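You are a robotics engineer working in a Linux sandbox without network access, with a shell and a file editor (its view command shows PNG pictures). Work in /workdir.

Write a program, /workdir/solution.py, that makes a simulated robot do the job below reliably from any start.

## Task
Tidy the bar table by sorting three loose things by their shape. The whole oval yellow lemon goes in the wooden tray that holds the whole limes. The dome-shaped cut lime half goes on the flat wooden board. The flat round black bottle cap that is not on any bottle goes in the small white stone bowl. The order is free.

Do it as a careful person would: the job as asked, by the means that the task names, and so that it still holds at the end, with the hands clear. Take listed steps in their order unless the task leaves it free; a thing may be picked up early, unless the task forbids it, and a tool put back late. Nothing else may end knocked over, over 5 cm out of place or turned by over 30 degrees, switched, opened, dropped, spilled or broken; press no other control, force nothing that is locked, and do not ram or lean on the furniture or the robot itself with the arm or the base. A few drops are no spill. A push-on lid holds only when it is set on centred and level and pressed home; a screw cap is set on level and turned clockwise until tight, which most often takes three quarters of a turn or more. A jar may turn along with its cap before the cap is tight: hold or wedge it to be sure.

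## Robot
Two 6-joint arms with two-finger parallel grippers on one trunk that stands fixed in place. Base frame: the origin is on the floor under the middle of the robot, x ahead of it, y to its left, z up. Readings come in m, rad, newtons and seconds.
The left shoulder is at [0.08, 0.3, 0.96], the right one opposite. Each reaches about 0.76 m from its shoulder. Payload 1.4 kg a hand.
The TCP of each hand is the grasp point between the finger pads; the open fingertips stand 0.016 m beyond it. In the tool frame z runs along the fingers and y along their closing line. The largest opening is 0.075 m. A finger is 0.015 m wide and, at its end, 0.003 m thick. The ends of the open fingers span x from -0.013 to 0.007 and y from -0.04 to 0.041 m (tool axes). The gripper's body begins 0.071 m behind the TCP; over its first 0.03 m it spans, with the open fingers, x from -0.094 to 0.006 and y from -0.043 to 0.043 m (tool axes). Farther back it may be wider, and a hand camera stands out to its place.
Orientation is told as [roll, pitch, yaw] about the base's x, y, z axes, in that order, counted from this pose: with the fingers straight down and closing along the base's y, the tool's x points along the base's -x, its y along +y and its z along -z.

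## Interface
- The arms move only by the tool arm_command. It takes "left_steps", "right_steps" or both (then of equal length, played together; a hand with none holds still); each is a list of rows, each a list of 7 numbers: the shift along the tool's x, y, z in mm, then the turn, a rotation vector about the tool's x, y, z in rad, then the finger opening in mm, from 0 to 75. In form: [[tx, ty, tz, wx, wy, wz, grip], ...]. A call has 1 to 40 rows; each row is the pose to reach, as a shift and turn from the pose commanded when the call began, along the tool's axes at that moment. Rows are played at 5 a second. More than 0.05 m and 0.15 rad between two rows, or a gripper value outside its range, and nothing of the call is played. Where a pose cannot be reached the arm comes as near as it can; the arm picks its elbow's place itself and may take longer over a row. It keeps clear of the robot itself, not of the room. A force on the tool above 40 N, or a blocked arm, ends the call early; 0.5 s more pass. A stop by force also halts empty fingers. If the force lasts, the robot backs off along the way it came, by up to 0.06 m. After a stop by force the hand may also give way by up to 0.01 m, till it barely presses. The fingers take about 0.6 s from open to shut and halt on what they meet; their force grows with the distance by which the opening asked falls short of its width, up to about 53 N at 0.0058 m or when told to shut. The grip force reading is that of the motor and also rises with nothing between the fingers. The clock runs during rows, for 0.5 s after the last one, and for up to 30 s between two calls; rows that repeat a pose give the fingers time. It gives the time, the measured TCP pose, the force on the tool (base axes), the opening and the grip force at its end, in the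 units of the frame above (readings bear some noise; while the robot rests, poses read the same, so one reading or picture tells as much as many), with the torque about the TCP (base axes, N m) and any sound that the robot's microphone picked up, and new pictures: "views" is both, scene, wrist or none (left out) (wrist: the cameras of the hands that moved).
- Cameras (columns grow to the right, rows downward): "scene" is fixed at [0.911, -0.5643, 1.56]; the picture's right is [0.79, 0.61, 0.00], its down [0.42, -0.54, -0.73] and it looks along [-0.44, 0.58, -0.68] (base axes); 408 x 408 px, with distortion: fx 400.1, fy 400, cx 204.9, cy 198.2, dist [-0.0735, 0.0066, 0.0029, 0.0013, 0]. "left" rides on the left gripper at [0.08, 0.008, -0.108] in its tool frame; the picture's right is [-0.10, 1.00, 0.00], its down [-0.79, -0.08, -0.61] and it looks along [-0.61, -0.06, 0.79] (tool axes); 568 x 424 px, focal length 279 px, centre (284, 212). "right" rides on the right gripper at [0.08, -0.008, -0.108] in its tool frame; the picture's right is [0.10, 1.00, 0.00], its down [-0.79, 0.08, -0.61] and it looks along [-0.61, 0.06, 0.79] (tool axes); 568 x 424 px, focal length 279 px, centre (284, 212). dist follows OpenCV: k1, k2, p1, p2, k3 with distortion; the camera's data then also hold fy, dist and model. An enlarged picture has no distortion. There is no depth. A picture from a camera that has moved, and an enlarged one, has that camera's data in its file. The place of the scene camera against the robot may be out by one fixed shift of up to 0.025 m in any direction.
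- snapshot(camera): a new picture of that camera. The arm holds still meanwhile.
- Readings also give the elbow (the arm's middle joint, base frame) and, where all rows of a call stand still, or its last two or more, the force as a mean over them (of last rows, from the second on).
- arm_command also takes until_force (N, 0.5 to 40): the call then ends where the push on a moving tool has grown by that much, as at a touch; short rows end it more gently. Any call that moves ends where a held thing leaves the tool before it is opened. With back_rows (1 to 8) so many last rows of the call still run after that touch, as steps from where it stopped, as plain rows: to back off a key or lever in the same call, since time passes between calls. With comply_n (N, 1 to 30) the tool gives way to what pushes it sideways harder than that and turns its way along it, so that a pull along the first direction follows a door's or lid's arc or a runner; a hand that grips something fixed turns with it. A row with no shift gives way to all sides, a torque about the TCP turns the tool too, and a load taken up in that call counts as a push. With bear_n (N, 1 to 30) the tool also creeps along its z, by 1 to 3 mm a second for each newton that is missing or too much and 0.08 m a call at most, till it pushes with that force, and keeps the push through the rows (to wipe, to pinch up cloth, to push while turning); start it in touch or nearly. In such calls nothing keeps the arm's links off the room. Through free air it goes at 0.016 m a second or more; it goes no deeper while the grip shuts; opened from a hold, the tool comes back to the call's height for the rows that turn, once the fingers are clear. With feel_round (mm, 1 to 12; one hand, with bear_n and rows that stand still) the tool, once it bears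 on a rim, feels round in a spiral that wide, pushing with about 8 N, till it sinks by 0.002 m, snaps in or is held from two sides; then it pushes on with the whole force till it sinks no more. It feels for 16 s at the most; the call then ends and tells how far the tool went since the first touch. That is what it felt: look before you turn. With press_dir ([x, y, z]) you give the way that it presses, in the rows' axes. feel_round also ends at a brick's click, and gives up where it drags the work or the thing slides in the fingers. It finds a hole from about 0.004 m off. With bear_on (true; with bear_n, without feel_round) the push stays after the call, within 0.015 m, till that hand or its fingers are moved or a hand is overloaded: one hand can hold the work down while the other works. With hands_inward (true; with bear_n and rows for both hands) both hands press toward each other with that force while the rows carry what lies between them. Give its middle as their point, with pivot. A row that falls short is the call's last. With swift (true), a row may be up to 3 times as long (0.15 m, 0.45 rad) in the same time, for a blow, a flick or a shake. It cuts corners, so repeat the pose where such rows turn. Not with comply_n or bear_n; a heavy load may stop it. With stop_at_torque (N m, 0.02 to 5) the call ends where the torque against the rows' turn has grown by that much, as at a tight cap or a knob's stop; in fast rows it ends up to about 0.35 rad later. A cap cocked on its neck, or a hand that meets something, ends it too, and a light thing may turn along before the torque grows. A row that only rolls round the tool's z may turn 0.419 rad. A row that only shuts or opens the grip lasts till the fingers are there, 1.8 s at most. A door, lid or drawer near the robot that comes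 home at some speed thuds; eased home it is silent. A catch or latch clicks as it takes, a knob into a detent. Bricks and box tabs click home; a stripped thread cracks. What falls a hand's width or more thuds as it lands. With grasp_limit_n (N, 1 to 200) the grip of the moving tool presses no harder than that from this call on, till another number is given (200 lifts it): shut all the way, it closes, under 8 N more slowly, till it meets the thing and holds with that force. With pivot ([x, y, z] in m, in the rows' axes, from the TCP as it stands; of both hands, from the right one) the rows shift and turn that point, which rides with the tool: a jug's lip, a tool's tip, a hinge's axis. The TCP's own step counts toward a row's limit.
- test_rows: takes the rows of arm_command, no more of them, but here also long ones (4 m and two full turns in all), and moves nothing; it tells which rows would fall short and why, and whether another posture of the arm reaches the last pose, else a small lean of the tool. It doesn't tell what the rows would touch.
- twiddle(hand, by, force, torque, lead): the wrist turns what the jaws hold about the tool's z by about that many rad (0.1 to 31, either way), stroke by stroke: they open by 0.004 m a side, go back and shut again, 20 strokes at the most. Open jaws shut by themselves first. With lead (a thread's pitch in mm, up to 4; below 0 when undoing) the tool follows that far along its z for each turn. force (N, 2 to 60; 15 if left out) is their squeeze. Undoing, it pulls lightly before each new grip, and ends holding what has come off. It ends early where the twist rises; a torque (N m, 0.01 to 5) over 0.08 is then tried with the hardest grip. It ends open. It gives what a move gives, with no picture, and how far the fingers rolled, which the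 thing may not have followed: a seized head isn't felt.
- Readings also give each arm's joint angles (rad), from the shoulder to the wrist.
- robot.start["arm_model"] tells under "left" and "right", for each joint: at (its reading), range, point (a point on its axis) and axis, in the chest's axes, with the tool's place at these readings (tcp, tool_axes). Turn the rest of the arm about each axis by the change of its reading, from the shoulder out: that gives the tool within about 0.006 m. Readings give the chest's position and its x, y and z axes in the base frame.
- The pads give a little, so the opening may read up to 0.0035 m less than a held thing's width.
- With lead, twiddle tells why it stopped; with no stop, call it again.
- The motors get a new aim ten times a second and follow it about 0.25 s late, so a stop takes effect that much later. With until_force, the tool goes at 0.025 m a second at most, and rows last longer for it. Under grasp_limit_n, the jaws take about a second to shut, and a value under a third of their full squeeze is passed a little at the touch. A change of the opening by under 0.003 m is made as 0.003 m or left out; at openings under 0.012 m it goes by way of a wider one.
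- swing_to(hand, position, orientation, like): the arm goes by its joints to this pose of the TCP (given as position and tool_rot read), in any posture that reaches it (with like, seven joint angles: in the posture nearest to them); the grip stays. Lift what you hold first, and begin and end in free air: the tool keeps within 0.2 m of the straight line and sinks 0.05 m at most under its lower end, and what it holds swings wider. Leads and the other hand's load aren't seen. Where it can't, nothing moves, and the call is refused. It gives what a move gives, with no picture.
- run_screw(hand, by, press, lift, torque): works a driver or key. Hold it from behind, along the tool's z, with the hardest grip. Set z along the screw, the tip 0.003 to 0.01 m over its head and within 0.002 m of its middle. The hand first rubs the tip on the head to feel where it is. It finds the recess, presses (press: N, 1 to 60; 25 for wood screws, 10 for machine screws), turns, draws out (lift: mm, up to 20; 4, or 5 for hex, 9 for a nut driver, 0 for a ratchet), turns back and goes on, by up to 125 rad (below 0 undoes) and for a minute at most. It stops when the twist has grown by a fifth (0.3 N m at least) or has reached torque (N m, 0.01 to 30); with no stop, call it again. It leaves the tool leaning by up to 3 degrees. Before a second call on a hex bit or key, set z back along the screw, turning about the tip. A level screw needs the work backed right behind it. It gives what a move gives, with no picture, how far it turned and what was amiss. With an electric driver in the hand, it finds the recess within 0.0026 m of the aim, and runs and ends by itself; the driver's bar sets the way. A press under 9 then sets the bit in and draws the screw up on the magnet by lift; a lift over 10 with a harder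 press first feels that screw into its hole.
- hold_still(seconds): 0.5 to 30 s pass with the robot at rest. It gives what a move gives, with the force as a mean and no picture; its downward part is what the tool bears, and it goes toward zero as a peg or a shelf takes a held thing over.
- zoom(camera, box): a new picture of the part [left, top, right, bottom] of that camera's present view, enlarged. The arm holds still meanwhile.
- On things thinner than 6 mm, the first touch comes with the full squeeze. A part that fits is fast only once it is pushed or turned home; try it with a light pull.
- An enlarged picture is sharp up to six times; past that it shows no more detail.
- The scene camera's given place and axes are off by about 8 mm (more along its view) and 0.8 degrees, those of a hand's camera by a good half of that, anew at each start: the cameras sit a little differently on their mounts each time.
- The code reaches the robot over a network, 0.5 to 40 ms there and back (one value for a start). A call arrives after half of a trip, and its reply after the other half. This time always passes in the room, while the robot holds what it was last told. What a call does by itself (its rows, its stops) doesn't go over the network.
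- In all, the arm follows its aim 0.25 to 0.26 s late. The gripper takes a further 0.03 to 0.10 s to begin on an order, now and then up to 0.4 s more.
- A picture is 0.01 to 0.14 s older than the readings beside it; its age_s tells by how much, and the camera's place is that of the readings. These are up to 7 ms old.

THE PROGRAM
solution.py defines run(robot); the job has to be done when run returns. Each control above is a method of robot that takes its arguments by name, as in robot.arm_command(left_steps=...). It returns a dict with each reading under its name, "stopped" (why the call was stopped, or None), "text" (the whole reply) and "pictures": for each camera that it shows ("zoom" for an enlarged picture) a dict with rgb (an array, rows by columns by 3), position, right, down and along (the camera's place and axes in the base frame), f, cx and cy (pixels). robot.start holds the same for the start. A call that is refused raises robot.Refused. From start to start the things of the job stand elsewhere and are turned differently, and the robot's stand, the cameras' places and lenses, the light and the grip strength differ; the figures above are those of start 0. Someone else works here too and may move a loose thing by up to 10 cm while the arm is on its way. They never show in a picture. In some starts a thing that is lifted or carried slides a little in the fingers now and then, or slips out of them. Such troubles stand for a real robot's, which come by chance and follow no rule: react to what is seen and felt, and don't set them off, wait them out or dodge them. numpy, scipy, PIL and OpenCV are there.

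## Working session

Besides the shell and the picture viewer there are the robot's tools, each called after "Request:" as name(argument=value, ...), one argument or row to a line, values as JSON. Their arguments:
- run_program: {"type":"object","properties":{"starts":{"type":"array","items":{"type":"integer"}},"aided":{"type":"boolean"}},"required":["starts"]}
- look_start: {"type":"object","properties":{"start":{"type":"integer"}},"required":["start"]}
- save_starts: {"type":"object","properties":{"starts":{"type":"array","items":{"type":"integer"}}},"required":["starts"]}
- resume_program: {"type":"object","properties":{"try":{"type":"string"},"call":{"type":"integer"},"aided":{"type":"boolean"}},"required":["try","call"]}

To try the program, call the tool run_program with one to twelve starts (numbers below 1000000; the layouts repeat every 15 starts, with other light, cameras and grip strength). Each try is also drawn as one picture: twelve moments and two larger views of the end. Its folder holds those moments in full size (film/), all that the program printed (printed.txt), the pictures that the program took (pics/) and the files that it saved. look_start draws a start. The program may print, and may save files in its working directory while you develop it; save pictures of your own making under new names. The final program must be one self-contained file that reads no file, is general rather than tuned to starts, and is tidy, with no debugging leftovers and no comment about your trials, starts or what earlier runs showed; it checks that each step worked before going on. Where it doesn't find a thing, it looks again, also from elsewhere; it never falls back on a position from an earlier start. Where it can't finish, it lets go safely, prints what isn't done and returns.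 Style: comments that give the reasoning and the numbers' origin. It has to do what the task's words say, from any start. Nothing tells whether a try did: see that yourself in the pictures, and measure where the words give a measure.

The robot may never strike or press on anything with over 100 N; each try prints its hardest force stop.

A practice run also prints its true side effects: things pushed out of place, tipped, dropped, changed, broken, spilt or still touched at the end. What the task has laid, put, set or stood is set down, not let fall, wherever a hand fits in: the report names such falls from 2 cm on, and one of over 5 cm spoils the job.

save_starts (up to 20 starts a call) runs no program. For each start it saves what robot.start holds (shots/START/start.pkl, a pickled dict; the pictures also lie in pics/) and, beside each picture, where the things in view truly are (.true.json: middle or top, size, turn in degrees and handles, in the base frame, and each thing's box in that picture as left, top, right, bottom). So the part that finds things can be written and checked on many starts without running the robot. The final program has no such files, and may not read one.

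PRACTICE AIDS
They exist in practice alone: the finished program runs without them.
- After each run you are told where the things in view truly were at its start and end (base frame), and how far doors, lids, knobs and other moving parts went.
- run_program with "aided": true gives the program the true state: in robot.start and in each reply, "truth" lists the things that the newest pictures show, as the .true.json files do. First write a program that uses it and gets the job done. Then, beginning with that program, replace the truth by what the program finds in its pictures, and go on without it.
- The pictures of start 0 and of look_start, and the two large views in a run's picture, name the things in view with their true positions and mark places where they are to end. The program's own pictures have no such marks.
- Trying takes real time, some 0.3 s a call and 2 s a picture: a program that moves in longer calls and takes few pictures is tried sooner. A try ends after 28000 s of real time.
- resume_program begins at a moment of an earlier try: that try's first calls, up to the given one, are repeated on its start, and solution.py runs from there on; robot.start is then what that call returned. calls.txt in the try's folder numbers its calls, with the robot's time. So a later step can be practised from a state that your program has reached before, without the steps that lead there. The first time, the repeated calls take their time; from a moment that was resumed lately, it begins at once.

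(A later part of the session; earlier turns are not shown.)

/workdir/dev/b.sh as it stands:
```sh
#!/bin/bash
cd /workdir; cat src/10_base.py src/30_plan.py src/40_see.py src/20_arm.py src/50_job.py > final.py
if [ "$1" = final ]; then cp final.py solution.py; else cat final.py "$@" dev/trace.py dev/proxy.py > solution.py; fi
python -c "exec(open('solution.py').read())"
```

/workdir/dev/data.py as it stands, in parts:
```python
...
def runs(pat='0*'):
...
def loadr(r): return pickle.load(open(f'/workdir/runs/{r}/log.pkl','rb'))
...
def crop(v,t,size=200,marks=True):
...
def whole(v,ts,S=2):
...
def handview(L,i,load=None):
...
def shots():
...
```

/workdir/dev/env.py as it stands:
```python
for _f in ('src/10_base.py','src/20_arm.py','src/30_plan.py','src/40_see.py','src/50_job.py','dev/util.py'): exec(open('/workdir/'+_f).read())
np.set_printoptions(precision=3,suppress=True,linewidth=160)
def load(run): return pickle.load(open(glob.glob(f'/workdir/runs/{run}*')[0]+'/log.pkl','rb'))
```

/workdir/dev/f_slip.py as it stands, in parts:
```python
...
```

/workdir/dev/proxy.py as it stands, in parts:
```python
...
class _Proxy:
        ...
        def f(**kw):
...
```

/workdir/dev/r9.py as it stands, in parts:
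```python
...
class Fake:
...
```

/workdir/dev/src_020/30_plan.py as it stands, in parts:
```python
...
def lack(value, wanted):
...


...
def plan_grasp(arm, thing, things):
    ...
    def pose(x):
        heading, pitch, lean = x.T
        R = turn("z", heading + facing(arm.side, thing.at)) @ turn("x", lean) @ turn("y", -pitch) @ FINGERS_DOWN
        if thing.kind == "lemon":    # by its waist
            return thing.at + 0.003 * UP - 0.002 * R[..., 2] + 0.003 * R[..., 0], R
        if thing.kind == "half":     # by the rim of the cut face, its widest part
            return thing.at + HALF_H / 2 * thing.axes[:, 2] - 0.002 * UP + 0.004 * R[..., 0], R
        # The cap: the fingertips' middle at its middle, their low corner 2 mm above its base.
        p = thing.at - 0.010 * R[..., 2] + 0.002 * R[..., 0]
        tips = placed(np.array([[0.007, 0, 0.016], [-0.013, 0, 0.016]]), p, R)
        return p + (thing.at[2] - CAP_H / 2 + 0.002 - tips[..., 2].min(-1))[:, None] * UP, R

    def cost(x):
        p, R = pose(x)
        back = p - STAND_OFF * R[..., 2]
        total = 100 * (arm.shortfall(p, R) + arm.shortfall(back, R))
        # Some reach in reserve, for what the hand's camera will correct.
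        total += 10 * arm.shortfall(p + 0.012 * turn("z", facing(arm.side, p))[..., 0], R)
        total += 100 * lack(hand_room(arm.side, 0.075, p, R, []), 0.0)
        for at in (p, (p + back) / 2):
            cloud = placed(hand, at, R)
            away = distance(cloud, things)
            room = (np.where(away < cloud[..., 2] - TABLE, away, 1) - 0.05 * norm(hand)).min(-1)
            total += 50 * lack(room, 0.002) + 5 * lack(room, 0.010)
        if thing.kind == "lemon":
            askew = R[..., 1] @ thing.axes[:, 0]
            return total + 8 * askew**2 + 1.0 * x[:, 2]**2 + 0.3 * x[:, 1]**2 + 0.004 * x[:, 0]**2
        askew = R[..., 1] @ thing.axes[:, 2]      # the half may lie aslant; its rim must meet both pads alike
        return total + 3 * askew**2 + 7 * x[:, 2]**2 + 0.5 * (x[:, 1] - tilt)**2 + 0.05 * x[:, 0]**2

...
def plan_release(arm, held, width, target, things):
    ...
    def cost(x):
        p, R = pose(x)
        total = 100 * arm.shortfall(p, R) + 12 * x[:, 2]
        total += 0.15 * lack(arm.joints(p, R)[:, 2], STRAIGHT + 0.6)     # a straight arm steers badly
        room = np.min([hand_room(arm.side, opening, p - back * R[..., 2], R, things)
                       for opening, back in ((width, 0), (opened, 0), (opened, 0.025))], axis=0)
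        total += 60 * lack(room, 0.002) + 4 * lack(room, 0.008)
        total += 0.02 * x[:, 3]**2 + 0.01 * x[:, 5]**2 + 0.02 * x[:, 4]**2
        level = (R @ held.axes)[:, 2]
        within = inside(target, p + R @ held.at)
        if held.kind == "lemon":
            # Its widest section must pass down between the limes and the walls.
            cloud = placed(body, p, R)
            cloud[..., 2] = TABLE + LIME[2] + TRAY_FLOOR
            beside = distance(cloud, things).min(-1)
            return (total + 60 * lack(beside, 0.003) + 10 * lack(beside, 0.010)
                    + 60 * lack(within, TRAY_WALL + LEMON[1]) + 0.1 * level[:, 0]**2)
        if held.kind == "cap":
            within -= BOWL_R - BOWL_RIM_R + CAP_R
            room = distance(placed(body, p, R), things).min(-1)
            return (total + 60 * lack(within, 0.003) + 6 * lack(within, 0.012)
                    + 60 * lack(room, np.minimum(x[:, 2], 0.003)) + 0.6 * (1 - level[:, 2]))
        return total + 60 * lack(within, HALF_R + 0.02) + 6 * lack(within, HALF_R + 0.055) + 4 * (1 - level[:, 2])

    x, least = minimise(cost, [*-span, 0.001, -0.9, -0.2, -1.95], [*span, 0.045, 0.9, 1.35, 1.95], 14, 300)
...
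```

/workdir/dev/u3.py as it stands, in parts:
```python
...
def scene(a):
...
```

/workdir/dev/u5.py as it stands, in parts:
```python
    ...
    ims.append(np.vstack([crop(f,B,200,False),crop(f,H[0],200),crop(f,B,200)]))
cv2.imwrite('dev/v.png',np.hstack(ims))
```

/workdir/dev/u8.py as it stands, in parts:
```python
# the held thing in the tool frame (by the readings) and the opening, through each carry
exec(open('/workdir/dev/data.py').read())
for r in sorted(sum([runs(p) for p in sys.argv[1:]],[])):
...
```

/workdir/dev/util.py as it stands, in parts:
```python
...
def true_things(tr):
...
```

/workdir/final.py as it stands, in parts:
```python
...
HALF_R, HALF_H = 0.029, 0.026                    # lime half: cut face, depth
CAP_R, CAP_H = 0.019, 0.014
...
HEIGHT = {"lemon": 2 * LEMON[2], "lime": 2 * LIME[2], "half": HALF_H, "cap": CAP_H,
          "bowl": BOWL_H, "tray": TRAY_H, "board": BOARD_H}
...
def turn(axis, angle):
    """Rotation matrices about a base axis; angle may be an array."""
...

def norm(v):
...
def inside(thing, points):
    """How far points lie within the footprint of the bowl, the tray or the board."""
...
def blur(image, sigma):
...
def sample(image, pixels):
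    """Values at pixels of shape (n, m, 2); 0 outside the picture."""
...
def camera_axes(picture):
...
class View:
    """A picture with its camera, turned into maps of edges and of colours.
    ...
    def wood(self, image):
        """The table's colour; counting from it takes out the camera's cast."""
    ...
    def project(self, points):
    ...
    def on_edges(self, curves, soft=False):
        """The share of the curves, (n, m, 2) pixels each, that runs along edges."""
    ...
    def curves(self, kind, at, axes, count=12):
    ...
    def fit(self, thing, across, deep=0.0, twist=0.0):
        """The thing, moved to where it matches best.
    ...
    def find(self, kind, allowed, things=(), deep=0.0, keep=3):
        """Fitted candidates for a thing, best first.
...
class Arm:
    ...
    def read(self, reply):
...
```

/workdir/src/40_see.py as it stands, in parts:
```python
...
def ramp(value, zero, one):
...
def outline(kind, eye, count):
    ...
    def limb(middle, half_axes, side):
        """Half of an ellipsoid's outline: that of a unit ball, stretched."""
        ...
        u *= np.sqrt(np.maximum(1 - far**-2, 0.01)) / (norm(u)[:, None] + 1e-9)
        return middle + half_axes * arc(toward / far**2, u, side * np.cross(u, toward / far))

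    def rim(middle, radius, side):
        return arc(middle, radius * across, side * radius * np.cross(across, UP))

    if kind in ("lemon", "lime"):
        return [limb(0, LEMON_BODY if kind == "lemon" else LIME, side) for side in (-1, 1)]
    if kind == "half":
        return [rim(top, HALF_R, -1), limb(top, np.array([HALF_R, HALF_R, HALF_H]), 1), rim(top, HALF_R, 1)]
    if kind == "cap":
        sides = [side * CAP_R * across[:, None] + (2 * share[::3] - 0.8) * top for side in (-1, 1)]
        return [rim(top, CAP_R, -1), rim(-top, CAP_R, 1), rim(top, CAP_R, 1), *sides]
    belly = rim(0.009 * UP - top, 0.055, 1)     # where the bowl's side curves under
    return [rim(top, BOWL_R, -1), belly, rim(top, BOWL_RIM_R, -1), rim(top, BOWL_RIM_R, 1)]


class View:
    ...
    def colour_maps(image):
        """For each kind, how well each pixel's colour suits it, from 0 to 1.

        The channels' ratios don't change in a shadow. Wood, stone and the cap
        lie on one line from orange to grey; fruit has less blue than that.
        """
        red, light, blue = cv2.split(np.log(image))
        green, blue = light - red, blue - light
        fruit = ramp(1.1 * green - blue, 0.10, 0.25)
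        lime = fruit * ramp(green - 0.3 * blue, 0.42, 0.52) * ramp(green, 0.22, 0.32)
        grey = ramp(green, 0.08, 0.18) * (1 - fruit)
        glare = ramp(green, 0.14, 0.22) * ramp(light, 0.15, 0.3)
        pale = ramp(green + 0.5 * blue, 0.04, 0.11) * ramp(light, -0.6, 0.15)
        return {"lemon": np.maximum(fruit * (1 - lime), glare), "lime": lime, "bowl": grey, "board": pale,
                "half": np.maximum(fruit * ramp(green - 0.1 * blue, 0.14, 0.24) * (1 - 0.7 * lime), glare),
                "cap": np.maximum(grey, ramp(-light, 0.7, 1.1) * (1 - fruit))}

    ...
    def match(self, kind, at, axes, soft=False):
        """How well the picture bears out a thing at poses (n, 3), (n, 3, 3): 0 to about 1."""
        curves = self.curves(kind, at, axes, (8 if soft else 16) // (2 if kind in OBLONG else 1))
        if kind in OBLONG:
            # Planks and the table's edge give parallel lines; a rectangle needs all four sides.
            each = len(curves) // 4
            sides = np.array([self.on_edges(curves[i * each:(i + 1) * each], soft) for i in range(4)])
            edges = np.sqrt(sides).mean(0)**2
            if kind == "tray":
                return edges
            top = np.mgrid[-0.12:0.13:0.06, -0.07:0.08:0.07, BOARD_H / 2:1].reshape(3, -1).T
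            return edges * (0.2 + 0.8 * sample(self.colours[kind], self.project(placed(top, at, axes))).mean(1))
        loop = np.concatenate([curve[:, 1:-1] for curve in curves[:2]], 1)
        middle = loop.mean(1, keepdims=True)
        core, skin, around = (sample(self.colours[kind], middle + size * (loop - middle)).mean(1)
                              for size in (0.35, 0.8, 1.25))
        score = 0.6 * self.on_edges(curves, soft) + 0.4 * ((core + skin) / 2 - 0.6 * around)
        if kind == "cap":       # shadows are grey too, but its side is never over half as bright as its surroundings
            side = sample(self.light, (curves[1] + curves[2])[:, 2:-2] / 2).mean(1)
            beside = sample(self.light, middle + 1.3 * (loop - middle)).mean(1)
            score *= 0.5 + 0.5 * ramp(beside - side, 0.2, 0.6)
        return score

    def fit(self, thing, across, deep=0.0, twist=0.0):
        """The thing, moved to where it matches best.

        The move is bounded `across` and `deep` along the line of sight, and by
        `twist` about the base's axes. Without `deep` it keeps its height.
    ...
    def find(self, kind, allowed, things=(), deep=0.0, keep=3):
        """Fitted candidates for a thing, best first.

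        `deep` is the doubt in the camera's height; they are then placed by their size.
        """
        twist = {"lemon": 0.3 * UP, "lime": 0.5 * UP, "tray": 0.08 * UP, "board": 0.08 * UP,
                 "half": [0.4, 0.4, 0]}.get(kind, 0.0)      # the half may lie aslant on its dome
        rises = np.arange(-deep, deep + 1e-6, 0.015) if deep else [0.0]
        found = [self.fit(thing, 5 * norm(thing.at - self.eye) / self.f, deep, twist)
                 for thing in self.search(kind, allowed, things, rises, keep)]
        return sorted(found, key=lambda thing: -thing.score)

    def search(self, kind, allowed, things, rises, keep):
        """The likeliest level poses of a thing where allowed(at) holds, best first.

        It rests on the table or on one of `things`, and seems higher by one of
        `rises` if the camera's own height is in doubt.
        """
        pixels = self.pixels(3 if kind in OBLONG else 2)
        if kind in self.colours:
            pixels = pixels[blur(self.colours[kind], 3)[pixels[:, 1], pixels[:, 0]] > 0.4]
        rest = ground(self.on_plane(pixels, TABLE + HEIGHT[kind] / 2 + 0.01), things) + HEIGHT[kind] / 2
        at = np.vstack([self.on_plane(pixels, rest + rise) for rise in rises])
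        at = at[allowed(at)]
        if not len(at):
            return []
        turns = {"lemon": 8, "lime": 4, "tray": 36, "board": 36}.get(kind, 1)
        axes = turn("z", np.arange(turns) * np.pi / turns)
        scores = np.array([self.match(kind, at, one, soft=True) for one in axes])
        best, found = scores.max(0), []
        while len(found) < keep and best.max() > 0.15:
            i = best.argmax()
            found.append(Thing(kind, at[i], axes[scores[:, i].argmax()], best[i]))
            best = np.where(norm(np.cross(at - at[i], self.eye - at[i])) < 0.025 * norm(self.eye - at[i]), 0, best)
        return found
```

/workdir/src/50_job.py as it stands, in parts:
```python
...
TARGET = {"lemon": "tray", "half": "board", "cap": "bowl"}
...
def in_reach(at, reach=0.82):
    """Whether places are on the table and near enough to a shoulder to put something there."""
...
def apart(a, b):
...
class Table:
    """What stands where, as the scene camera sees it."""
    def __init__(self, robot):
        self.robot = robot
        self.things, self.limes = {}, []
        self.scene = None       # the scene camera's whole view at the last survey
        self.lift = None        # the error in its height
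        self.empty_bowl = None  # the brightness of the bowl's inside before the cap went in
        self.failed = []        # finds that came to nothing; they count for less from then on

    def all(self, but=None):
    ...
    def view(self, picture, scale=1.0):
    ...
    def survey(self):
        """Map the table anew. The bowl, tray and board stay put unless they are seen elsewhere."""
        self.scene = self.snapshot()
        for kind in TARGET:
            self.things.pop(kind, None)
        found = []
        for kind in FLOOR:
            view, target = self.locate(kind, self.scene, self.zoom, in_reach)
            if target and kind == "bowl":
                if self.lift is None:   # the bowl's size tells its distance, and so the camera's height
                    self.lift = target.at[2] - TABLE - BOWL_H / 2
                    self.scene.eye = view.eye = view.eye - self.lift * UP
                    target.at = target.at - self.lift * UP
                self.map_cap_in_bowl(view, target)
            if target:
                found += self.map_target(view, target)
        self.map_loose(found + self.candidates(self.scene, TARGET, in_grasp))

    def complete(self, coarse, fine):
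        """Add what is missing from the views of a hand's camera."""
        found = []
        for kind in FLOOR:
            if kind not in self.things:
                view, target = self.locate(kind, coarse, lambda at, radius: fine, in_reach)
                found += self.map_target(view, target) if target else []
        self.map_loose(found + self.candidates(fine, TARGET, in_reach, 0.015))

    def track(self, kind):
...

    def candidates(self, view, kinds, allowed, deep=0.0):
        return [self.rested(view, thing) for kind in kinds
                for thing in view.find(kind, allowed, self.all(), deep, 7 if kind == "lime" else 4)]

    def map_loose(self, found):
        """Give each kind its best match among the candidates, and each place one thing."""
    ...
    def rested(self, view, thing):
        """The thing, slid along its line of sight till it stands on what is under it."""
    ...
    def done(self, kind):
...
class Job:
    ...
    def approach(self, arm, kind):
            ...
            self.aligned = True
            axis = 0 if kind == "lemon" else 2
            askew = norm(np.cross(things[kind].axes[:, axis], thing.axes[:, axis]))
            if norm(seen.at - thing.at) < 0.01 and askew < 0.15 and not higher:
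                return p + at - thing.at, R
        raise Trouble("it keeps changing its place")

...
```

View /workdir/runs/021_start54/film.png

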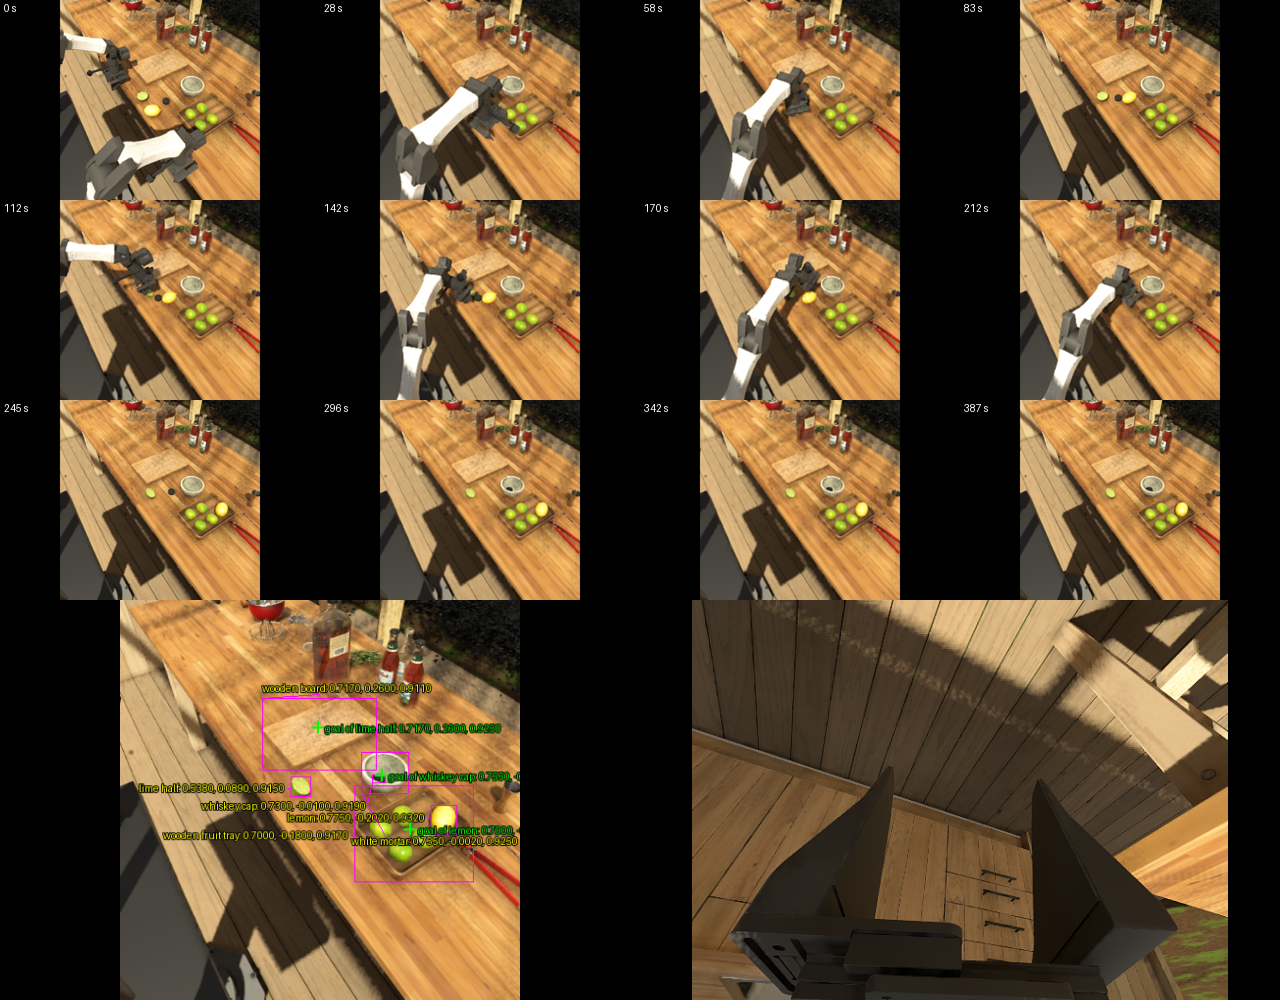

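```bash
cd /workdir; python - <<'EOF'
def rep(a,b):
    global s
    assert s.count(a)==1,(s.count(a),a)
    s=s.replace(a,b)
p='src/40_see.py';s=open(p).read()
rep('''    if kind == "half":
        return [rim(top, HALF_R, -1), limb(top, np.array([HALF_R, HALF_R, HALF_H]), 1), rim(top, HALF_R, 1)]
''','''    if kind == "half":      # seen from the dome's side, only the near half of the rim shows
        far = np.where(eye[:, 2, None, None] > top[2], rim(top, HALF_R, -1), rim(top, HALF_R, 1))
        return [far, limb(top, np.array([HALF_R, HALF_R, HALF_H]), 1), rim(top, HALF_R, 1)]
''')
rep('''            score *= 0.5 + 0.5 * ramp(beside - side, 0.2, 0.6)
''','''            score *= 0.5 + 0.5 * ramp(beside - side, 0.2, 0.6)
        if kind == "half":      # only a fall leaves it aslant or overturned
            score -= 0.05 * ramp(1 - axes[..., 2, 2], 0.02, 0.15)
''')
rep('''        axes = turn("z", np.arange(turns) * np.pi / turns)
''','''        axes = turn("z", np.arange(turns) * np.pi / turns)
        if kind == "half":
            axes = [axes[0], turn("x", np.pi), *turn("z", np.arange(8) * np.pi / 4) @ turn("x", 0.6)]
''')
rep('''"half": [0.4, 0.4, 0]}.get(kind, 0.0)      # the half may lie aslant on its dome''','''"half": [0.3, 0.3, 0]}.get(kind, 0.0)''')
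rep('The likeliest level poses','The likeliest poses')
open(p,'w').write(s)

p='src/30_plan.py';s=open(p).read()
rep('''        if thing.kind == "half":     # by the rim of the cut face, its widest part
''','''        if thing.kind == "half" and thing.axes[2, 2] > 0:     # by the rim of the cut face, its widest part
''')
rep('''        # The cap: the fingertips' middle at its middle, their low corner 2 mm above its base.
''','''        # The cap, or the half on its face: the fingertips round its middle, their low corner 2 mm above its base.
''')
rep('thing.at[2] - CAP_H / 2 + 0.002','thing.at[2] - HEIGHT[thing.kind] / 2 + 0.002')
rep('total + 3 * askew**2 + 7','total + 0.5 * np.tanh(6 * askew**2) + 7')
rep('''        return total + 60 * lack(within, HALF_R + 0.02) + 6 * lack(within, HALF_R + 0.055) + 4 * (1 - level[:, 2])
''','''        return (total + 60 * lack(within, HALF_R + 0.02) + 6 * lack(within, HALF_R + 0.055)
                + 0.5 * np.tanh(8 * (1 - abs(level[:, 2]))))
''')
open(p,'w').write(s)

p='src/50_job.py';s=open(p).read()
rep('''            axis = 0 if kind == "lemon" else 2
            askew = norm(np.cross(things[kind].axes[:, axis], thing.axes[:, axis]))
            if norm(seen.at - thing.at) < 0.01 and askew < 0.15 and not higher:
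''','''            alike = np.diag(things[kind].axes.T @ thing.axes)
            turned = (abs(alike[0]) if kind == "lemon" else alike[2]) < np.cos(0.15)
            if norm(seen.at - thing.at) < 0.01 and not turned and not higher:
''')
rep('''        self.map_loose(found + self.candidates(fine, TARGET, in_reach, 0.015))
''','''        # Farther than 0.45 m, the things are too small in its picture to be told from the clutter.
        self.map_loose(found + self.candidates(fine, TARGET, lambda at: in_reach(at) & (apart(at, fine.eye) < 0.45), 0.015))
        self.hidden.update({kind: self.things[kind] for kind in missing if self.done(kind)})
''')
rep('''        """Add what is missing from the views of a hand's camera."""
        found = []
''','''        """Add what is missing from the views of a hand's camera."""
        missing, found = [kind for kind in TARGET if kind not in self.things], []
''')
rep('''        self.map_loose(found + self.candidates(self.scene, TARGET, in_grasp))
''','''        self.map_loose(found + self.candidates(self.scene, TARGET, in_grasp))
        self.things = {**self.hidden, **self.things}
''')
rep('''        self.failed = [] ''','''        self.hidden = {}        # sorted things that only a hand's camera can see
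        self.failed = [] ''')
open(p,'w').write(s)
EOF
cat > dev/u9.py <<'EOF'
# replay the surveys and hand searches of a run on its logged pictures (zooms by enlarging)
exec(open('/workdir/dev/r9.py').read().split('def one')[0])
L=loadr(sys.argv[1]);T=None
sh=lambda t:f"{t.kind}{np.round(t.at*1000).astype(int)}@{t.score:.2f}"+(f"t{np.degrees(np.arccos(t.axes[2,2])):.0f}" if t.kind=='half' else '')
for i,(n,tag,kw,d) in enumerate(L):
    if n=='snapshot' and tag.startswith('survey') and kw['camera']=='scene':
        T=T or Table(None);T.robot=Fake(pic(d));T.survey()
        print(i,'survey',*[sh(T.things[k]) if k in T.things else k+' MISSING' for k in TARGET],'| true',*[f"{NAMES[t['name']]}{np.round(np.array(t['centre'])*1000).astype(int)}t{t['tilt']}" for t in d['truth'] if NAMES.get(t['name']) in TARGET])
    elif n=='snapshot' and kw['camera']!='scene' and tag.startswith('complete') is False and L[i-1][3][kw['camera']+'_position'][2]>1.03 and not tag.startswith('sight'):
        (c,f),p,R=handview(L,i)
        print(i,'hand',kw['camera'],np.round(f.eye,2),*[sh(t) for t in T.candidates(f,TARGET,lambda at:in_reach(at)&(apart(at,f.eye)<0.45),0.015) if t.score>0.5])
EOF
python dev/u9.py 021_start54; OMP_NUM_THREADS=1 python dev/r9.py;  OMP_NUM_THREADS=1 python dev/u4.py half 1
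```

```text
7 survey lemon[485 -23 928]@0.92 half[494  88 913]@1.03t1 cap[583   1 907]@0.78 | true lemon[493 -21 928]t0 half[498  90 913]t0 cap[590   5 907]t0
45 survey lemon[601  -1 928]@0.92 half[494  88 913]@1.03t1 cap[562  41 907]@0.70 | true lemon[610   3 926]t143 half[498  90 913]t0 cap[567  46 907]t0
71 survey lemon[601  -1 928]@0.93 half MISSING cap[562  42 907]@0.63 | true lemon[610   3 926]t143 half[545  95 915]t35 cap[567  46 907]t0
106 survey lemon[601  -1 928]@0.95 half[535  88 913]@0.90t34 cap MISSING | true lemon[610   3 926]t143 half[538  89 915]t35 cap[652  43 907]t0
143 survey lemon[ 763 -207  934]@0.90 half[535  88 913]@0.90t34 cap[646  39 907]@0.70 | true lemon[ 775 -202  932]t156 half[538  89 915]t35 cap[652  43 907]t0
173 survey lemon[ 763 -207  934]@0.90 half[535  88 913]@0.90t34 cap[747  -7 917]@0.00 | true lemon[ 775 -202  932]t156 half[538  89 915]t35 cap[730 -10 919]t0
179 hand left [0.29 0.38 1.14] half[646 120 913]@0.77t32 half[531 428 913]@0.68t40 half[642 141 913]@0.65t32 half[531 813 913]@0.60t35
182 survey lemon[ 763 -207  934]@0.90 half[535  88 913]@0.90t34 cap[748  -6 917]@0.00 | true lemon[ 775 -202  932]t156 half[538  89 915]t35 cap[730 -10 919]t0
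188 hand left [0.28 0.38 1.14] half[646 120 913]@0.79t31 half[643 139 913]@0.69t31 half[528 810 913]@0.61t38 half[601 293 935]@0.57t164
191 survey lemon[ 763 -207  934]@0.91 half[535  88 913]@0.90t34 cap[748  -6 917]@0.00 | true lemon[ 775 -202  932]t156 half[538  89 915]t35 cap[730 -10 919]t0
197 hand left [0.28 0.38 1.14] half[645 118 913]@0.75t31 half[513 797 913]@0.61t39 half[644 106 913]@0.60t32
203 survey lemon[ 763 -207  934]@0.90 half[535  88 913]@0.90t34 cap[747  -6 917]@0.00 | true lemon[ 775 -202  932]t156 half[538  89 915]t35 cap[730 -10 919]t0
209 hand left [0.28 0.38 1.14] half[646 122 913]@0.78t32 half[531 420 913]@0.67t41 half[538 803 913]@0.63t37 half[533 815 913]@0.61t37
220 hand right [ 0.29 -0.38  1.13] lemon[ 749 -208  934]@0.72 half[ 653 -121  919]@0.71t171 half[ 652 -201  919]@0.57t168 half[ 722 -203  919]@0.56t172 half[ 705 -141  919]@0.51t9
226 survey lemon[ 763 -207  934]@0.91 half[535  88 913]@0.90t34 cap[748  -6 917]@0.00 | true lemon[ 775 -202  932]t156 half[538  89 915]t35 cap[730 -10 919]t0
bowl median 0.76 lowest [(1055, 0.59), (1043, 0.63), (1032, 0.66), (1025, 0.66), (1020, 0.67)] err 90% 3.0
tray median 0.52 lowest [(9, 0.35), (1032, 0.4), (1055, 0.41), (1046, 0.42), (1031, 0.43)] err 90% 3.0
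board median 0.7 lowest [(1016, 0.39), (1030, 0.43), (9, 0.45), (1043, 0.47), (1052, 0.5)] err 90% 8.0
lemon median 0.93 lowest [(8, 0.75), (1041, 0.77), (11, 0.8), (1056, 0.81), (1034, 0.82)] err 90% 5.0
half median 0.99 lowest [(1008, 0.82), (1023, 0.85), (1013, 0.86), (1034, 0.87), (1030, 0.88)] err 90% 6.0
cap median 0.83 lowest [(1021, 0.6), (9, 0.7), (1023, 0.71), (1012, 0.72), (1036, 0.75)] err 90% 3.0
lime median 0.69 lowest [(1055, 0.4), (1036, 0.4), (1043, 0.41), (1025, 0.44), (1030, 0.45)] err 90% 0.0
zooms 4.775
half 149 score [0.74  0.838 0.875 0.965] err [0.006 0.015 0.019 0.02 ] false [0.617 0.779 0.828 0.912]
  low [('start35', 46, 0.74, 0.007, 0.672, 0.049), ('start20', 48, 0.83, 0.006, 0.66, 0.055), ('start31', 62, 0.83, 0.004, 0.0, 0.0), ('start51', 56, 0.838, 0.01, 0.0, 0.0), ('start31', 56, 0.847, 0.005, 0.814, 0.052)]
  far [('start40', 47, 1.008, 0.02, 0.0, 0.0), ('start40', 43, 0.973, 0.02, 0.784, 0.039), ('start55', 47, 0.898, 0.019, 0.628, 0.081), ('start55', 51, 0.924, 0.019, 0.0, 0.0)]
  false [('start38', 46, 0.965, 0.005, 0.912, 0.135), ('start36', 43, 1.029, 0.008, 0.89, 0.147), ('start19', 46, 1.163, 0.007, 0.851, 0.032), ('start32', 60, 1.054, 0.005, 0.827, 0.106), ('start16', 43, 1.015, 0.003, 0.825, 0.032)]
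```

```bash
cd /workdir; cat > dev/u10.py <<'EOF'
exec(open('/workdir/dev/r9.py').read().split('def one')[0])
L=loadr('021_start54');ims=[]
T=Table(Fake(pic(L[7][3])));T.survey();T.robot=Fake(pic(L[71][3]));T.survey()
W=[t for t in true_things(L[71][3]['truth']) if t.kind=='half'][0]
F=T.scene.find('half',lambda at:apart(at,W.at)<0.03,T.all());print([(t.at,t.score,t.axes[:,2]) for t in F],[(t.at,t.score) for t in T.scene.find('half',in_grasp,T.all(),keep=4)])
c=T.scene.project(W.at).astype(int)
row=[crop(T.scene,F[0] if F else W,212,False),crop(T.scene,F[0] if F else W,212),cv2.resize(cv2.cvtColor((255*T.scene.colours['half'][c[1]-20:c[1]+20,c[0]-20:c[0]+20]).astype(np.uint8),8),(212,212))]
for i in (179,220):
    (c,f),p,R=handview(L,i)
    C=[t for t in f.find('half',lambda at:in_reach(at)&(apart(at,f.eye)<0.45),T.all(),0.015,4)]
    ims.append(np.hstack([whole(f,C,1),cv2.cvtColor((f.colours['half']*255).astype(np.uint8),8)]))
r=np.hstack(row);cv2.imwrite('dev/v.png',np.vstack(ims+[np.pad(r,((0,0),(0,1136-r.shape[1]),(0,0)))]))
EOF
python dev/u10.py && echo ok
```

```text
[(array([0.542, 0.092, 0.913]), np.float64(0.8208837222457932), array([ 0.476, -0.192,  0.858])), (array([0.552, 0.092, 0.913]), np.float64(0.5838850970698167), array([-0.195, -0.162,  0.967]))] [(array([ 0.691, -0.143,  0.919]), np.float64(0.7802870509748224)), (array([ 0.687, -0.218,  0.919]), np.float64(0.772717983704462)), (array([ 0.621, -0.14 ,  0.919]), np.float64(0.7623605570690386)), (array([ 0.618, -0.215,  0.919]), np.float64(0.761482312555521))]
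ok
```

View /workdir/dev/v.png

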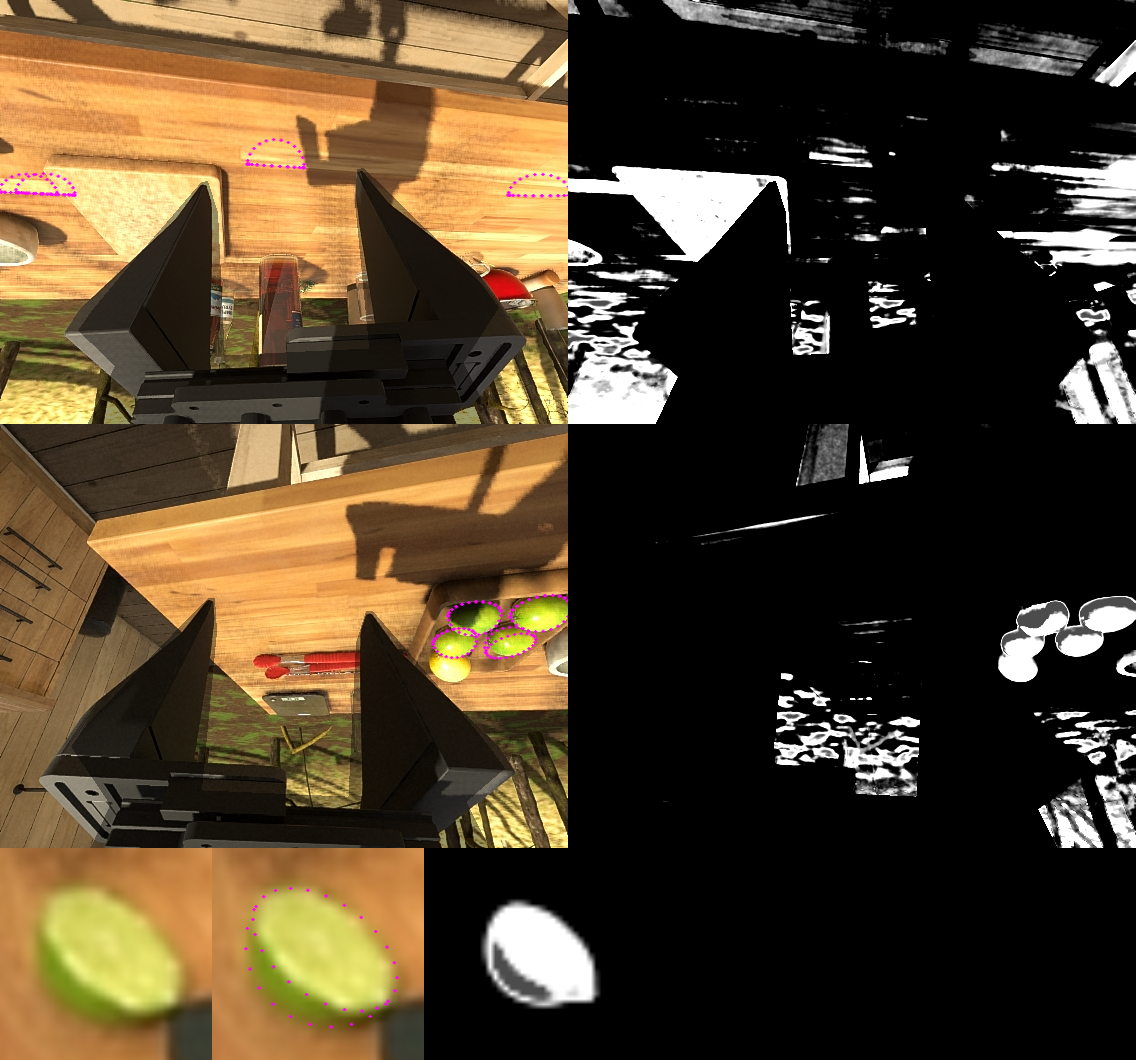

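```bash
cd /workdir; cat > dev/u11.py <<'EOF'
exec(open('/workdir/dev/data.py').read())
def stats(v,g):
    im=blur(v.rgb.astype(np.float32),0.7)+12;im/=v.wood(im)
    red,light,blue=cv2.split(np.log(im));green,blue=light-red,blue-light
    C=v.curves('half',g.at[None],g.axes[None],16);px=(C[1]+C[2])[:,4:-4]/2
    return sample(1.1*green-blue,px).mean(),sample(green,px).mean(),sample(light,px).mean(),v.on_edges(C[:1])[0],v.on_edges(C[1:2])[0],v.on_edges(C[2:])[0],g.score
def hand(r):
    L=loadr(r);out=[];lift=None
    for i,(n,tag,kw,d) in enumerate(L):
        if n=='snapshot' and tag.startswith('sight') and 'half' in tag and d.get('truth'):
            T=[t for t in true_things(d['truth']) if t.kind=='half']
            if not T: continue
            try: (c,f),p,R=handview(L,i)
            except IndexError: continue
            F=c.find('half',lambda at:apart(at,T[0].at)<0.03,[],0.015,1)
            if not F: continue
            g=f.fit(f.fit(F[0],0.005,0.02,[.2,.2,0]),0.002,0.006,[.1,.1,0])
            if g.score>0.7: out.append((r,i,*stats(f,g)))
    return out
def scene(a):
    n,p,W=a
    v=View(p,np.array(p['position']),camera_axes(p));T=[t for t in W if t.kind=='half']
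    if not T: return []
    f=v.find('half',lambda at:apart(at,T[0].at)<0.06,[],0.0,2)
    return [(n,0,*stats(v,f[0]))] if f else []
import multiprocessing as mp
cv2.setNumThreads(0)
with mp.Pool(2) as P:
    H=sum(P.map(hand,[r for r in runs() if int(r[:3])>=12]),[]);S=sum(P.map(scene,list(shots())),[])
for nm,X in(('hand',H),('scene',S)):
    a=np.array([x[2:] for x in X]);print(nm,len(a))
    for j,k in enumerate(['fruit','green','light','far','limb','near','score']): print('  ',k,np.percentile(a[:,j],[0,2,10,50,90,98,100]))
EOF
OMP_NUM_THREADS=1 python dev/u11.py
```

```text
hand 149
   fruit [0.246 0.529 0.573 0.662 0.766 0.804 0.813]
   green [0.076 0.098 0.139 0.179 0.218 0.26  0.369]
   light [-0.915 -0.898 -0.669 -0.533 -0.362 -0.142  0.395]
   far [0.721 0.81  0.908 1.047 1.303 1.395 1.545]
   limb [0.276 0.47  0.579 0.754 0.864 0.952 1.036]
   near [0.879 0.942 1.028 1.196 1.352 1.423 1.479]
   score [0.74  0.828 0.87  0.964 1.04  1.072 1.163]
scene 80
   fruit [-0.087 -0.056  0.028  0.432  0.783  0.882  1.003]
   green [0.199 0.207 0.227 0.267 0.301 0.335 0.416]
   light [-0.637 -0.622 -0.568 -0.13   0.415  0.516  0.568]
   far [0.966 0.979 1.116 1.218 1.332 1.376 1.446]
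   limb [0.214 0.29  0.377 0.883 1.135 1.174 1.186]
   near [1.117 1.144 1.187 1.249 1.357 1.38  1.441]
   score [0.823 0.867 0.911 1.023 1.114 1.132 1.136]
```

```bash
cd /workdir; python - <<'EOF'
def rep(a,b):
    global s
    assert s.count(a)==1,(s.count(a),a)
    s=s.replace(a,b)
p='src/40_see.py';s=open(p).read()
a=s.index('        if kind == "cap":       # shadows');b=s.index('        return score\n')
s=s[:a]+'''        if kind == "cap":       # shadows are grey too, but its side is never over half as bright as its surroundings
            side = sample(self.light, (curves[1] + curves[2])[:, 2:-2] / 2).mean(1)
            beside = sample(self.light, middle + 1.3 * (loop - middle)).mean(1)
            score *= 0.5 + 0.5 * ramp(beside - side, 0.2, 0.6)
        if kind == "half":      # sunlit wood passes for its face, but from low down the green dome must show
            dome = sample(self.colours["fruit"], (curves[1] + curves[2])[:, 2:-2] / 2).mean(1)
            steep = np.sum((self.eye - at) * axes[..., 2], axis=1) / norm(self.eye - at)
            score -= 0.35 * ramp(steep, 0.55, 0.35) * (1 - dome)
            score -= 0.05 * ramp(axes[..., 2, 2], 0.98, 0.85)       # only a fall leaves it aslant or overturned
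'''+s[b:]
rep('''        return {"lemon": np.maximum(fruit * (1 - lime), glare), "lime": lime, "bowl": grey, "board": pale,
''','''        return {"fruit": fruit, "lime": lime, "bowl": grey, "board": pale,
                "lemon": np.maximum(fruit * (1 - lime), glare),
''')
open(p,'w').write(s)
p='src/50_job.py';s=open(p).read()
rep('''    def candidates(self, view, kinds, allowed, deep=0.0):
        return [self.rested(view, thing) for kind in kinds
                for thing in view.find(kind, allowed, self.all(), deep, 7 if kind == "lime" else 4)]
''','''    def candidates(self, view, kinds, allowed, deep=0.0):
        """Up to seven of each kind: any of the six fruits may pass for another."""
        return [self.rested(view, thing) for kind in kinds for thing in view.find(kind, allowed, self.all(), deep, 7)]
''')
open(p,'w').write(s)
EOF
python dev/u9.py 021_start54; OMP_NUM_THREADS=1 python dev/r9.py;  OMP_NUM_THREADS=1 python dev/u4.py half 1; OMP_NUM_THREADS=1 python dev/r11.py
```

```text
7 survey lemon[485 -23 928]@0.92 half[494  88 913]@1.03t1 cap[583   1 907]@0.78 | true lemon[493 -21 928]t0 half[498  90 913]t0 cap[590   5 907]t0
45 survey lemon[601  -1 928]@0.92 half[494  88 913]@1.03t1 cap[562  41 907]@0.70 | true lemon[610   3 926]t143 half[498  90 913]t0 cap[567  46 907]t0
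71 survey lemon[601  -1 928]@0.93 half[542  92 913]@0.82t31 cap[562  42 907]@0.63 | true lemon[610   3 926]t143 half[545  95 915]t35 cap[567  46 907]t0
106 survey lemon[601  -1 928]@0.95 half[535  88 913]@0.90t34 cap MISSING | true lemon[610   3 926]t143 half[538  89 915]t35 cap[652  43 907]t0
143 survey lemon[ 763 -207  934]@0.90 half[535  88 913]@0.90t34 cap[646  39 907]@0.70 | true lemon[ 775 -202  932]t156 half[538  89 915]t35 cap[652  43 907]t0
173 survey lemon[ 763 -207  934]@0.90 half[535  88 913]@0.90t34 cap[747  -7 917]@0.00 | true lemon[ 775 -202  932]t156 half[538  89 915]t35 cap[730 -10 919]t0
179 hand left [0.29 0.38 1.14] half[645 121 913]@0.77t32 half[642 141 913]@0.60t32 half[538 802 913]@0.58t37 half[531 813 913]@0.54t35
182 survey lemon[ 763 -207  934]@0.90 half[535  88 913]@0.90t34 cap[748  -6 917]@0.00 | true lemon[ 775 -202  932]t156 half[538  89 915]t35 cap[730 -10 919]t0
188 hand left [0.28 0.38 1.14] half[646 120 913]@0.73t31
191 survey lemon[ 763 -207  934]@0.91 half[535  88 913]@0.90t34 cap[748  -6 917]@0.00 | true lemon[ 775 -202  932]t156 half[538  89 915]t35 cap[730 -10 919]t0
197 hand left [0.28 0.38 1.14] half[646 119 913]@0.56t31
203 survey lemon[ 763 -207  934]@0.90 half[535  88 913]@0.90t34 cap[747  -6 917]@0.00 | true lemon[ 775 -202  932]t156 half[538  89 915]t35 cap[730 -10 919]t0
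209 hand left [0.28 0.38 1.14] half[646 123 913]@0.78t31 half[643 142 913]@0.63t32 half[538 806 913]@0.62t36 half[533 814 913]@0.59t37
220 hand right [ 0.29 -0.38  1.13] lemon[ 749 -208  934]@0.72 half[ 653 -121  919]@0.68t172 half[ 652 -201  919]@0.57t168 half[ 722 -203  919]@0.56t172
226 survey lemon[ 763 -207  934]@0.91 half[535  88 913]@0.90t34 cap[748  -6 917]@0.00 | true lemon[ 775 -202  932]t156 half[538  89 915]t35 cap[730 -10 919]t0
bowl median 0.76 lowest [(1055, 0.59), (1043, 0.63), (1032, 0.66), (1025, 0.66), (1020, 0.67)] err 90% 3.0
tray median 0.52 lowest [(9, 0.35), (1032, 0.4), (1055, 0.41), (1046, 0.42), (1031, 0.43)] err 90% 3.0
board median 0.7 lowest [(1016, 0.39), (1030, 0.43), (9, 0.45), (1043, 0.47), (1052, 0.5)] err 90% 8.0
lemon median 0.93 lowest [(8, 0.75), (1041, 0.77), (11, 0.8), (1056, 0.81), (1034, 0.82)] err 90% 5.0
half median 0.99 lowest [(1008, 0.82), (1023, 0.85), (1013, 0.86), (1034, 0.87), (1030, 0.88)] err 90% 5.0
cap median 0.83 lowest [(1021, 0.6), (9, 0.7), (1023, 0.71), (1012, 0.72), (1036, 0.75)] err 90% 3.0
lime median 0.69 lowest [(1055, 0.4), (1036, 0.4), (1043, 0.41), (1025, 0.44), (1030, 0.45)] err 90% 0.0
zooms 4.775
half 149 score [0.738 0.799 0.856 0.959] err [0.006 0.015 0.019 0.02 ] false [0.    0.756 0.807 0.907]
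  low [('start35', 46, 0.738, 0.007, 0.0, 0.0), ('start31', 62, 0.786, 0.004, 0.0, 0.0), ('start20', 48, 0.79, 0.007, 0.62, 0.054), ('start51', 56, 0.799, 0.011, 0.58, 0.032), ('start31', 56, 0.814, 0.005, 0.762, 0.05)]
  far [('start40', 47, 1.008, 0.02, 0.0, 0.0), ('start40', 43, 0.973, 0.02, 0.722, 0.033), ('start55', 47, 0.898, 0.019, 0.628, 0.082), ('start55', 51, 0.924, 0.019, 0.0, 0.0)]
  false [('start38', 46, 0.965, 0.005, 0.907, 0.135), ('start19', 46, 1.164, 0.007, 0.851, 0.032), ('start16', 46, 0.979, 0.004, 0.816, 0.052), ('start27', 41, 1.039, 0.018, 0.806, 0.048), ('start49', 56, 1.031, 0.005, 0.805, 0.046)]
cap [(0.78, 1021, '-', [0.82, 0.38]), (0.77, 1021, '-', [0.84, 0.25]), (0.75, 1034, '-', [0.85, 0.31]), (0.73, 1034, '-', [0.83, 0.45]), (0.71, 1023, '-', [0.86, 0.34]), (0.7, 1023, '-', [0.83, 0.49]), (0.64, 1011, '-', [0.88, -0.24]), (0.62, 12, '-', [0.9, -0.32]), (0.62, 1013, '-', [0.81, 0.32])]
   on others [(0.4, 1033, 'tray'), (0.37, 1012, 'lime'), (0.36, 1058, 'lime'), (0.35, 19, 'lime'), (0.34, 5, 'lime'), (0.34, 1059, 'lime')]
lemon [(0.69, 1021, '-', [0.48, 0.16]), (0.66, 1023, '-', [0.48, 0.07]), (0.63, 9, '-', [0.75, 0.01]), (0.6, 1040, '-', [0.73, 0.01]), (0.6, 1045, '-', [0.63, -0.03]), (0.59, 0, '-', [0.74, 0.02]), (0.59, 12, '-', [0.75, -0.13]), (0.59, 1055, '-', [0.47, 0.14]), (0.58, 1055, '-', [0.77, 0.38])]
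   on others [(0.87, 14, 'half'), (0.86, 1019, 'half'), (0.84, 1005, 'half'), (0.83, 11, 'half'), (0.81, 1035, 'half'), (0.8, 1046, 'half')]
half [(0.64, 1008, '-', [0.43, -0.17]), (0.64, 1055, '-', [0.76, 0.38]), (0.62, 1030, '-', [0.41, -0.33]), (0.6, 18, '-', [0.44, -0.18]), (0.6, 1023, '-', [0.42, -0.13]), (0.59, 1034, '-', [0.42, -0.13]), (0.38, 1043, '-', [0.65, -0.29])]
   on others [(0.92, 1017, 'lime'), (0.92, 1019, 'lemon'), (0.9, 1017, 'lime'), (0.89, 17, 'lemon'), (0.89, 1015, 'lime'), (0.89, 1022, 'lime')]
board [(0.4, 1041, '-', [0.55, -0.3]), (0.32, 19, '-', [0.61, -0.36]), (0.3, 6, '-', [0.44, 0.07]), (0.29, 1014, '-', [0.6, 0.26]), (0.26, 1019, '-', [0.56, -0.4]), (0.26, 1033, '-', [0.58, -0.39]), (0.26, 1036, '-', [0.51, -0.44]), (0.25, 1008, '-', [0.55, 0.07]), (0.24, 1013, '-', [0.57, -0.42])]
lime [(0.34, 1034, '-', [0.54, -0.19]), (0.34, 1058, '-', [0.55, -0.26]), (0.33, 15, '-', [0.66, -0.19]), (0.31, 1007, '-', [0.65, -0.21]), (0.31, 1013, '-', [0.62, -0.21]), (0.31, 1036, '-', [0.6, -0.13]), (0.3, 6, '-', [0.57, -0.15]), (0.3, 1055, '-', [0.48, -0.26]), (0.29, 3, '-', [0.6, -0.14])]
truelime [(-0.4, 1055), (-0.42, 1017), (-0.43, 1036), (-0.43, 1043), (-0.44, 1025), (-0.48, 1030), (-0.5, 1010), (-0.53, 9), (-0.54, 1023)]
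```

```bash
cd /workdir; python - <<'EOF'
def rep(a,b):
    global s
    assert s.count(a)==1,(s.count(a),a)
    s=s.replace(a,b)
p='src/40_see.py';s=open(p).read()
rep('self.colours["fruit"]','self.colours["peel"]')
rep('''{"fruit": fruit, "lime": lime,''','''{"peel": ramp(1.1 * green - blue, 0.25, 0.45), "lime": lime,''')
open(p,'w').write(s)
EOF
python dev/u9.py 021_start54 | grep hand; OMP_NUM_THREADS=1 python dev/r9.py | grep -v "^\(bowl\|tray\|board\|lime\)";  OMP_NUM_THREADS=1 python dev/u4.py half 1
```

```text
179 hand left [0.29 0.38 1.14]
188 hand left [0.28 0.38 1.14]
197 hand left [0.28 0.38 1.14]
209 hand left [0.28 0.38 1.14]
220 hand right [ 0.29 -0.38  1.13] lemon[ 749 -208  934]@0.72 half[ 652 -122  919]@0.69t172 half[ 652 -201  919]@0.57t168 half[ 722 -204  919]@0.55t172
lemon median 0.93 lowest [(8, 0.75), (1041, 0.77), (11, 0.8), (1056, 0.81), (1034, 0.82)] err 90% 5.0
half median 0.99 lowest [(1008, 0.82), (1023, 0.85), (1013, 0.86), (1034, 0.87), (1030, 0.88)] err 90% 5.0
cap median 0.83 lowest [(1021, 0.6), (9, 0.7), (1023, 0.71), (1012, 0.72), (1036, 0.75)] err 90% 3.0
zooms 4.775
half 149 score [0.706 0.775 0.849 0.959] err [0.006 0.015 0.018 0.02 ] false [0.    0.652 0.714 0.761]
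  low [('start31', 62, 0.706, 0.004, 0.276, 0.119), ('start35', 46, 0.734, 0.007, 0.0, 0.0), ('start31', 56, 0.756, 0.005, 0.7, 0.045), ('start51', 56, 0.776, 0.011, 0.0, 0.0), ('start31', 59, 0.778, 0.005, 0.735, 0.036)]
  far [('start40', 47, 1.008, 0.02, 0.64, 0.044), ('start40', 43, 0.975, 0.019, 0.64, 0.042), ('start55', 47, 0.897, 0.019, 0.619, 0.063), ('start55', 51, 0.93, 0.018, 0.693, 0.03)]
  false [('start56', 67, 1.006, 0.008, 0.761, 0.031), ('start31', 46, 0.952, 0.004, 0.751, 0.035), ('start31', 59, 0.778, 0.005, 0.735, 0.036), ('start27', 47, 1.037, 0.014, 0.713, 0.083), ('start40', 60, 0.997, 0.017, 0.707, 0.06)]
```

```bash
cd /workdir; dev/b.sh dev/f_slip.py; cat > dev/v1.py <<'EOF'
# verdict per run from the logged truth, with the program's own messages
exec(open('/workdir/dev/data.py').read())
for r in sorted(sum([runs(p) for p in sys.argv[1:]],[])):
    L=loadr(r);W={};tl={}
    for n,tag,kw,d in L:
        for t in d.get('truth') or []:
            k=NAMES.get(t['name'])
            if k: W[k]=true_things([t])[0];tl[k]=t['tilt']
    v=' '.join(f"{k}:{'ok' if inside(W[g],W[k].at)>0.015 else 'NO'}(z{W[k].at[2]*1000:.0f} t{tl[k]})" for k,g in TARGET.items()) if W else ''
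    msg=[l.strip()[:70] for l in open(f'runs/{r}/out.txt') if not l[:3].strip().isdigit() and not l.startswith('INJECT') and 'left the tool' not in l]
    print(r,len(L),v,msg)
EOF
```

```text
(no output)
```

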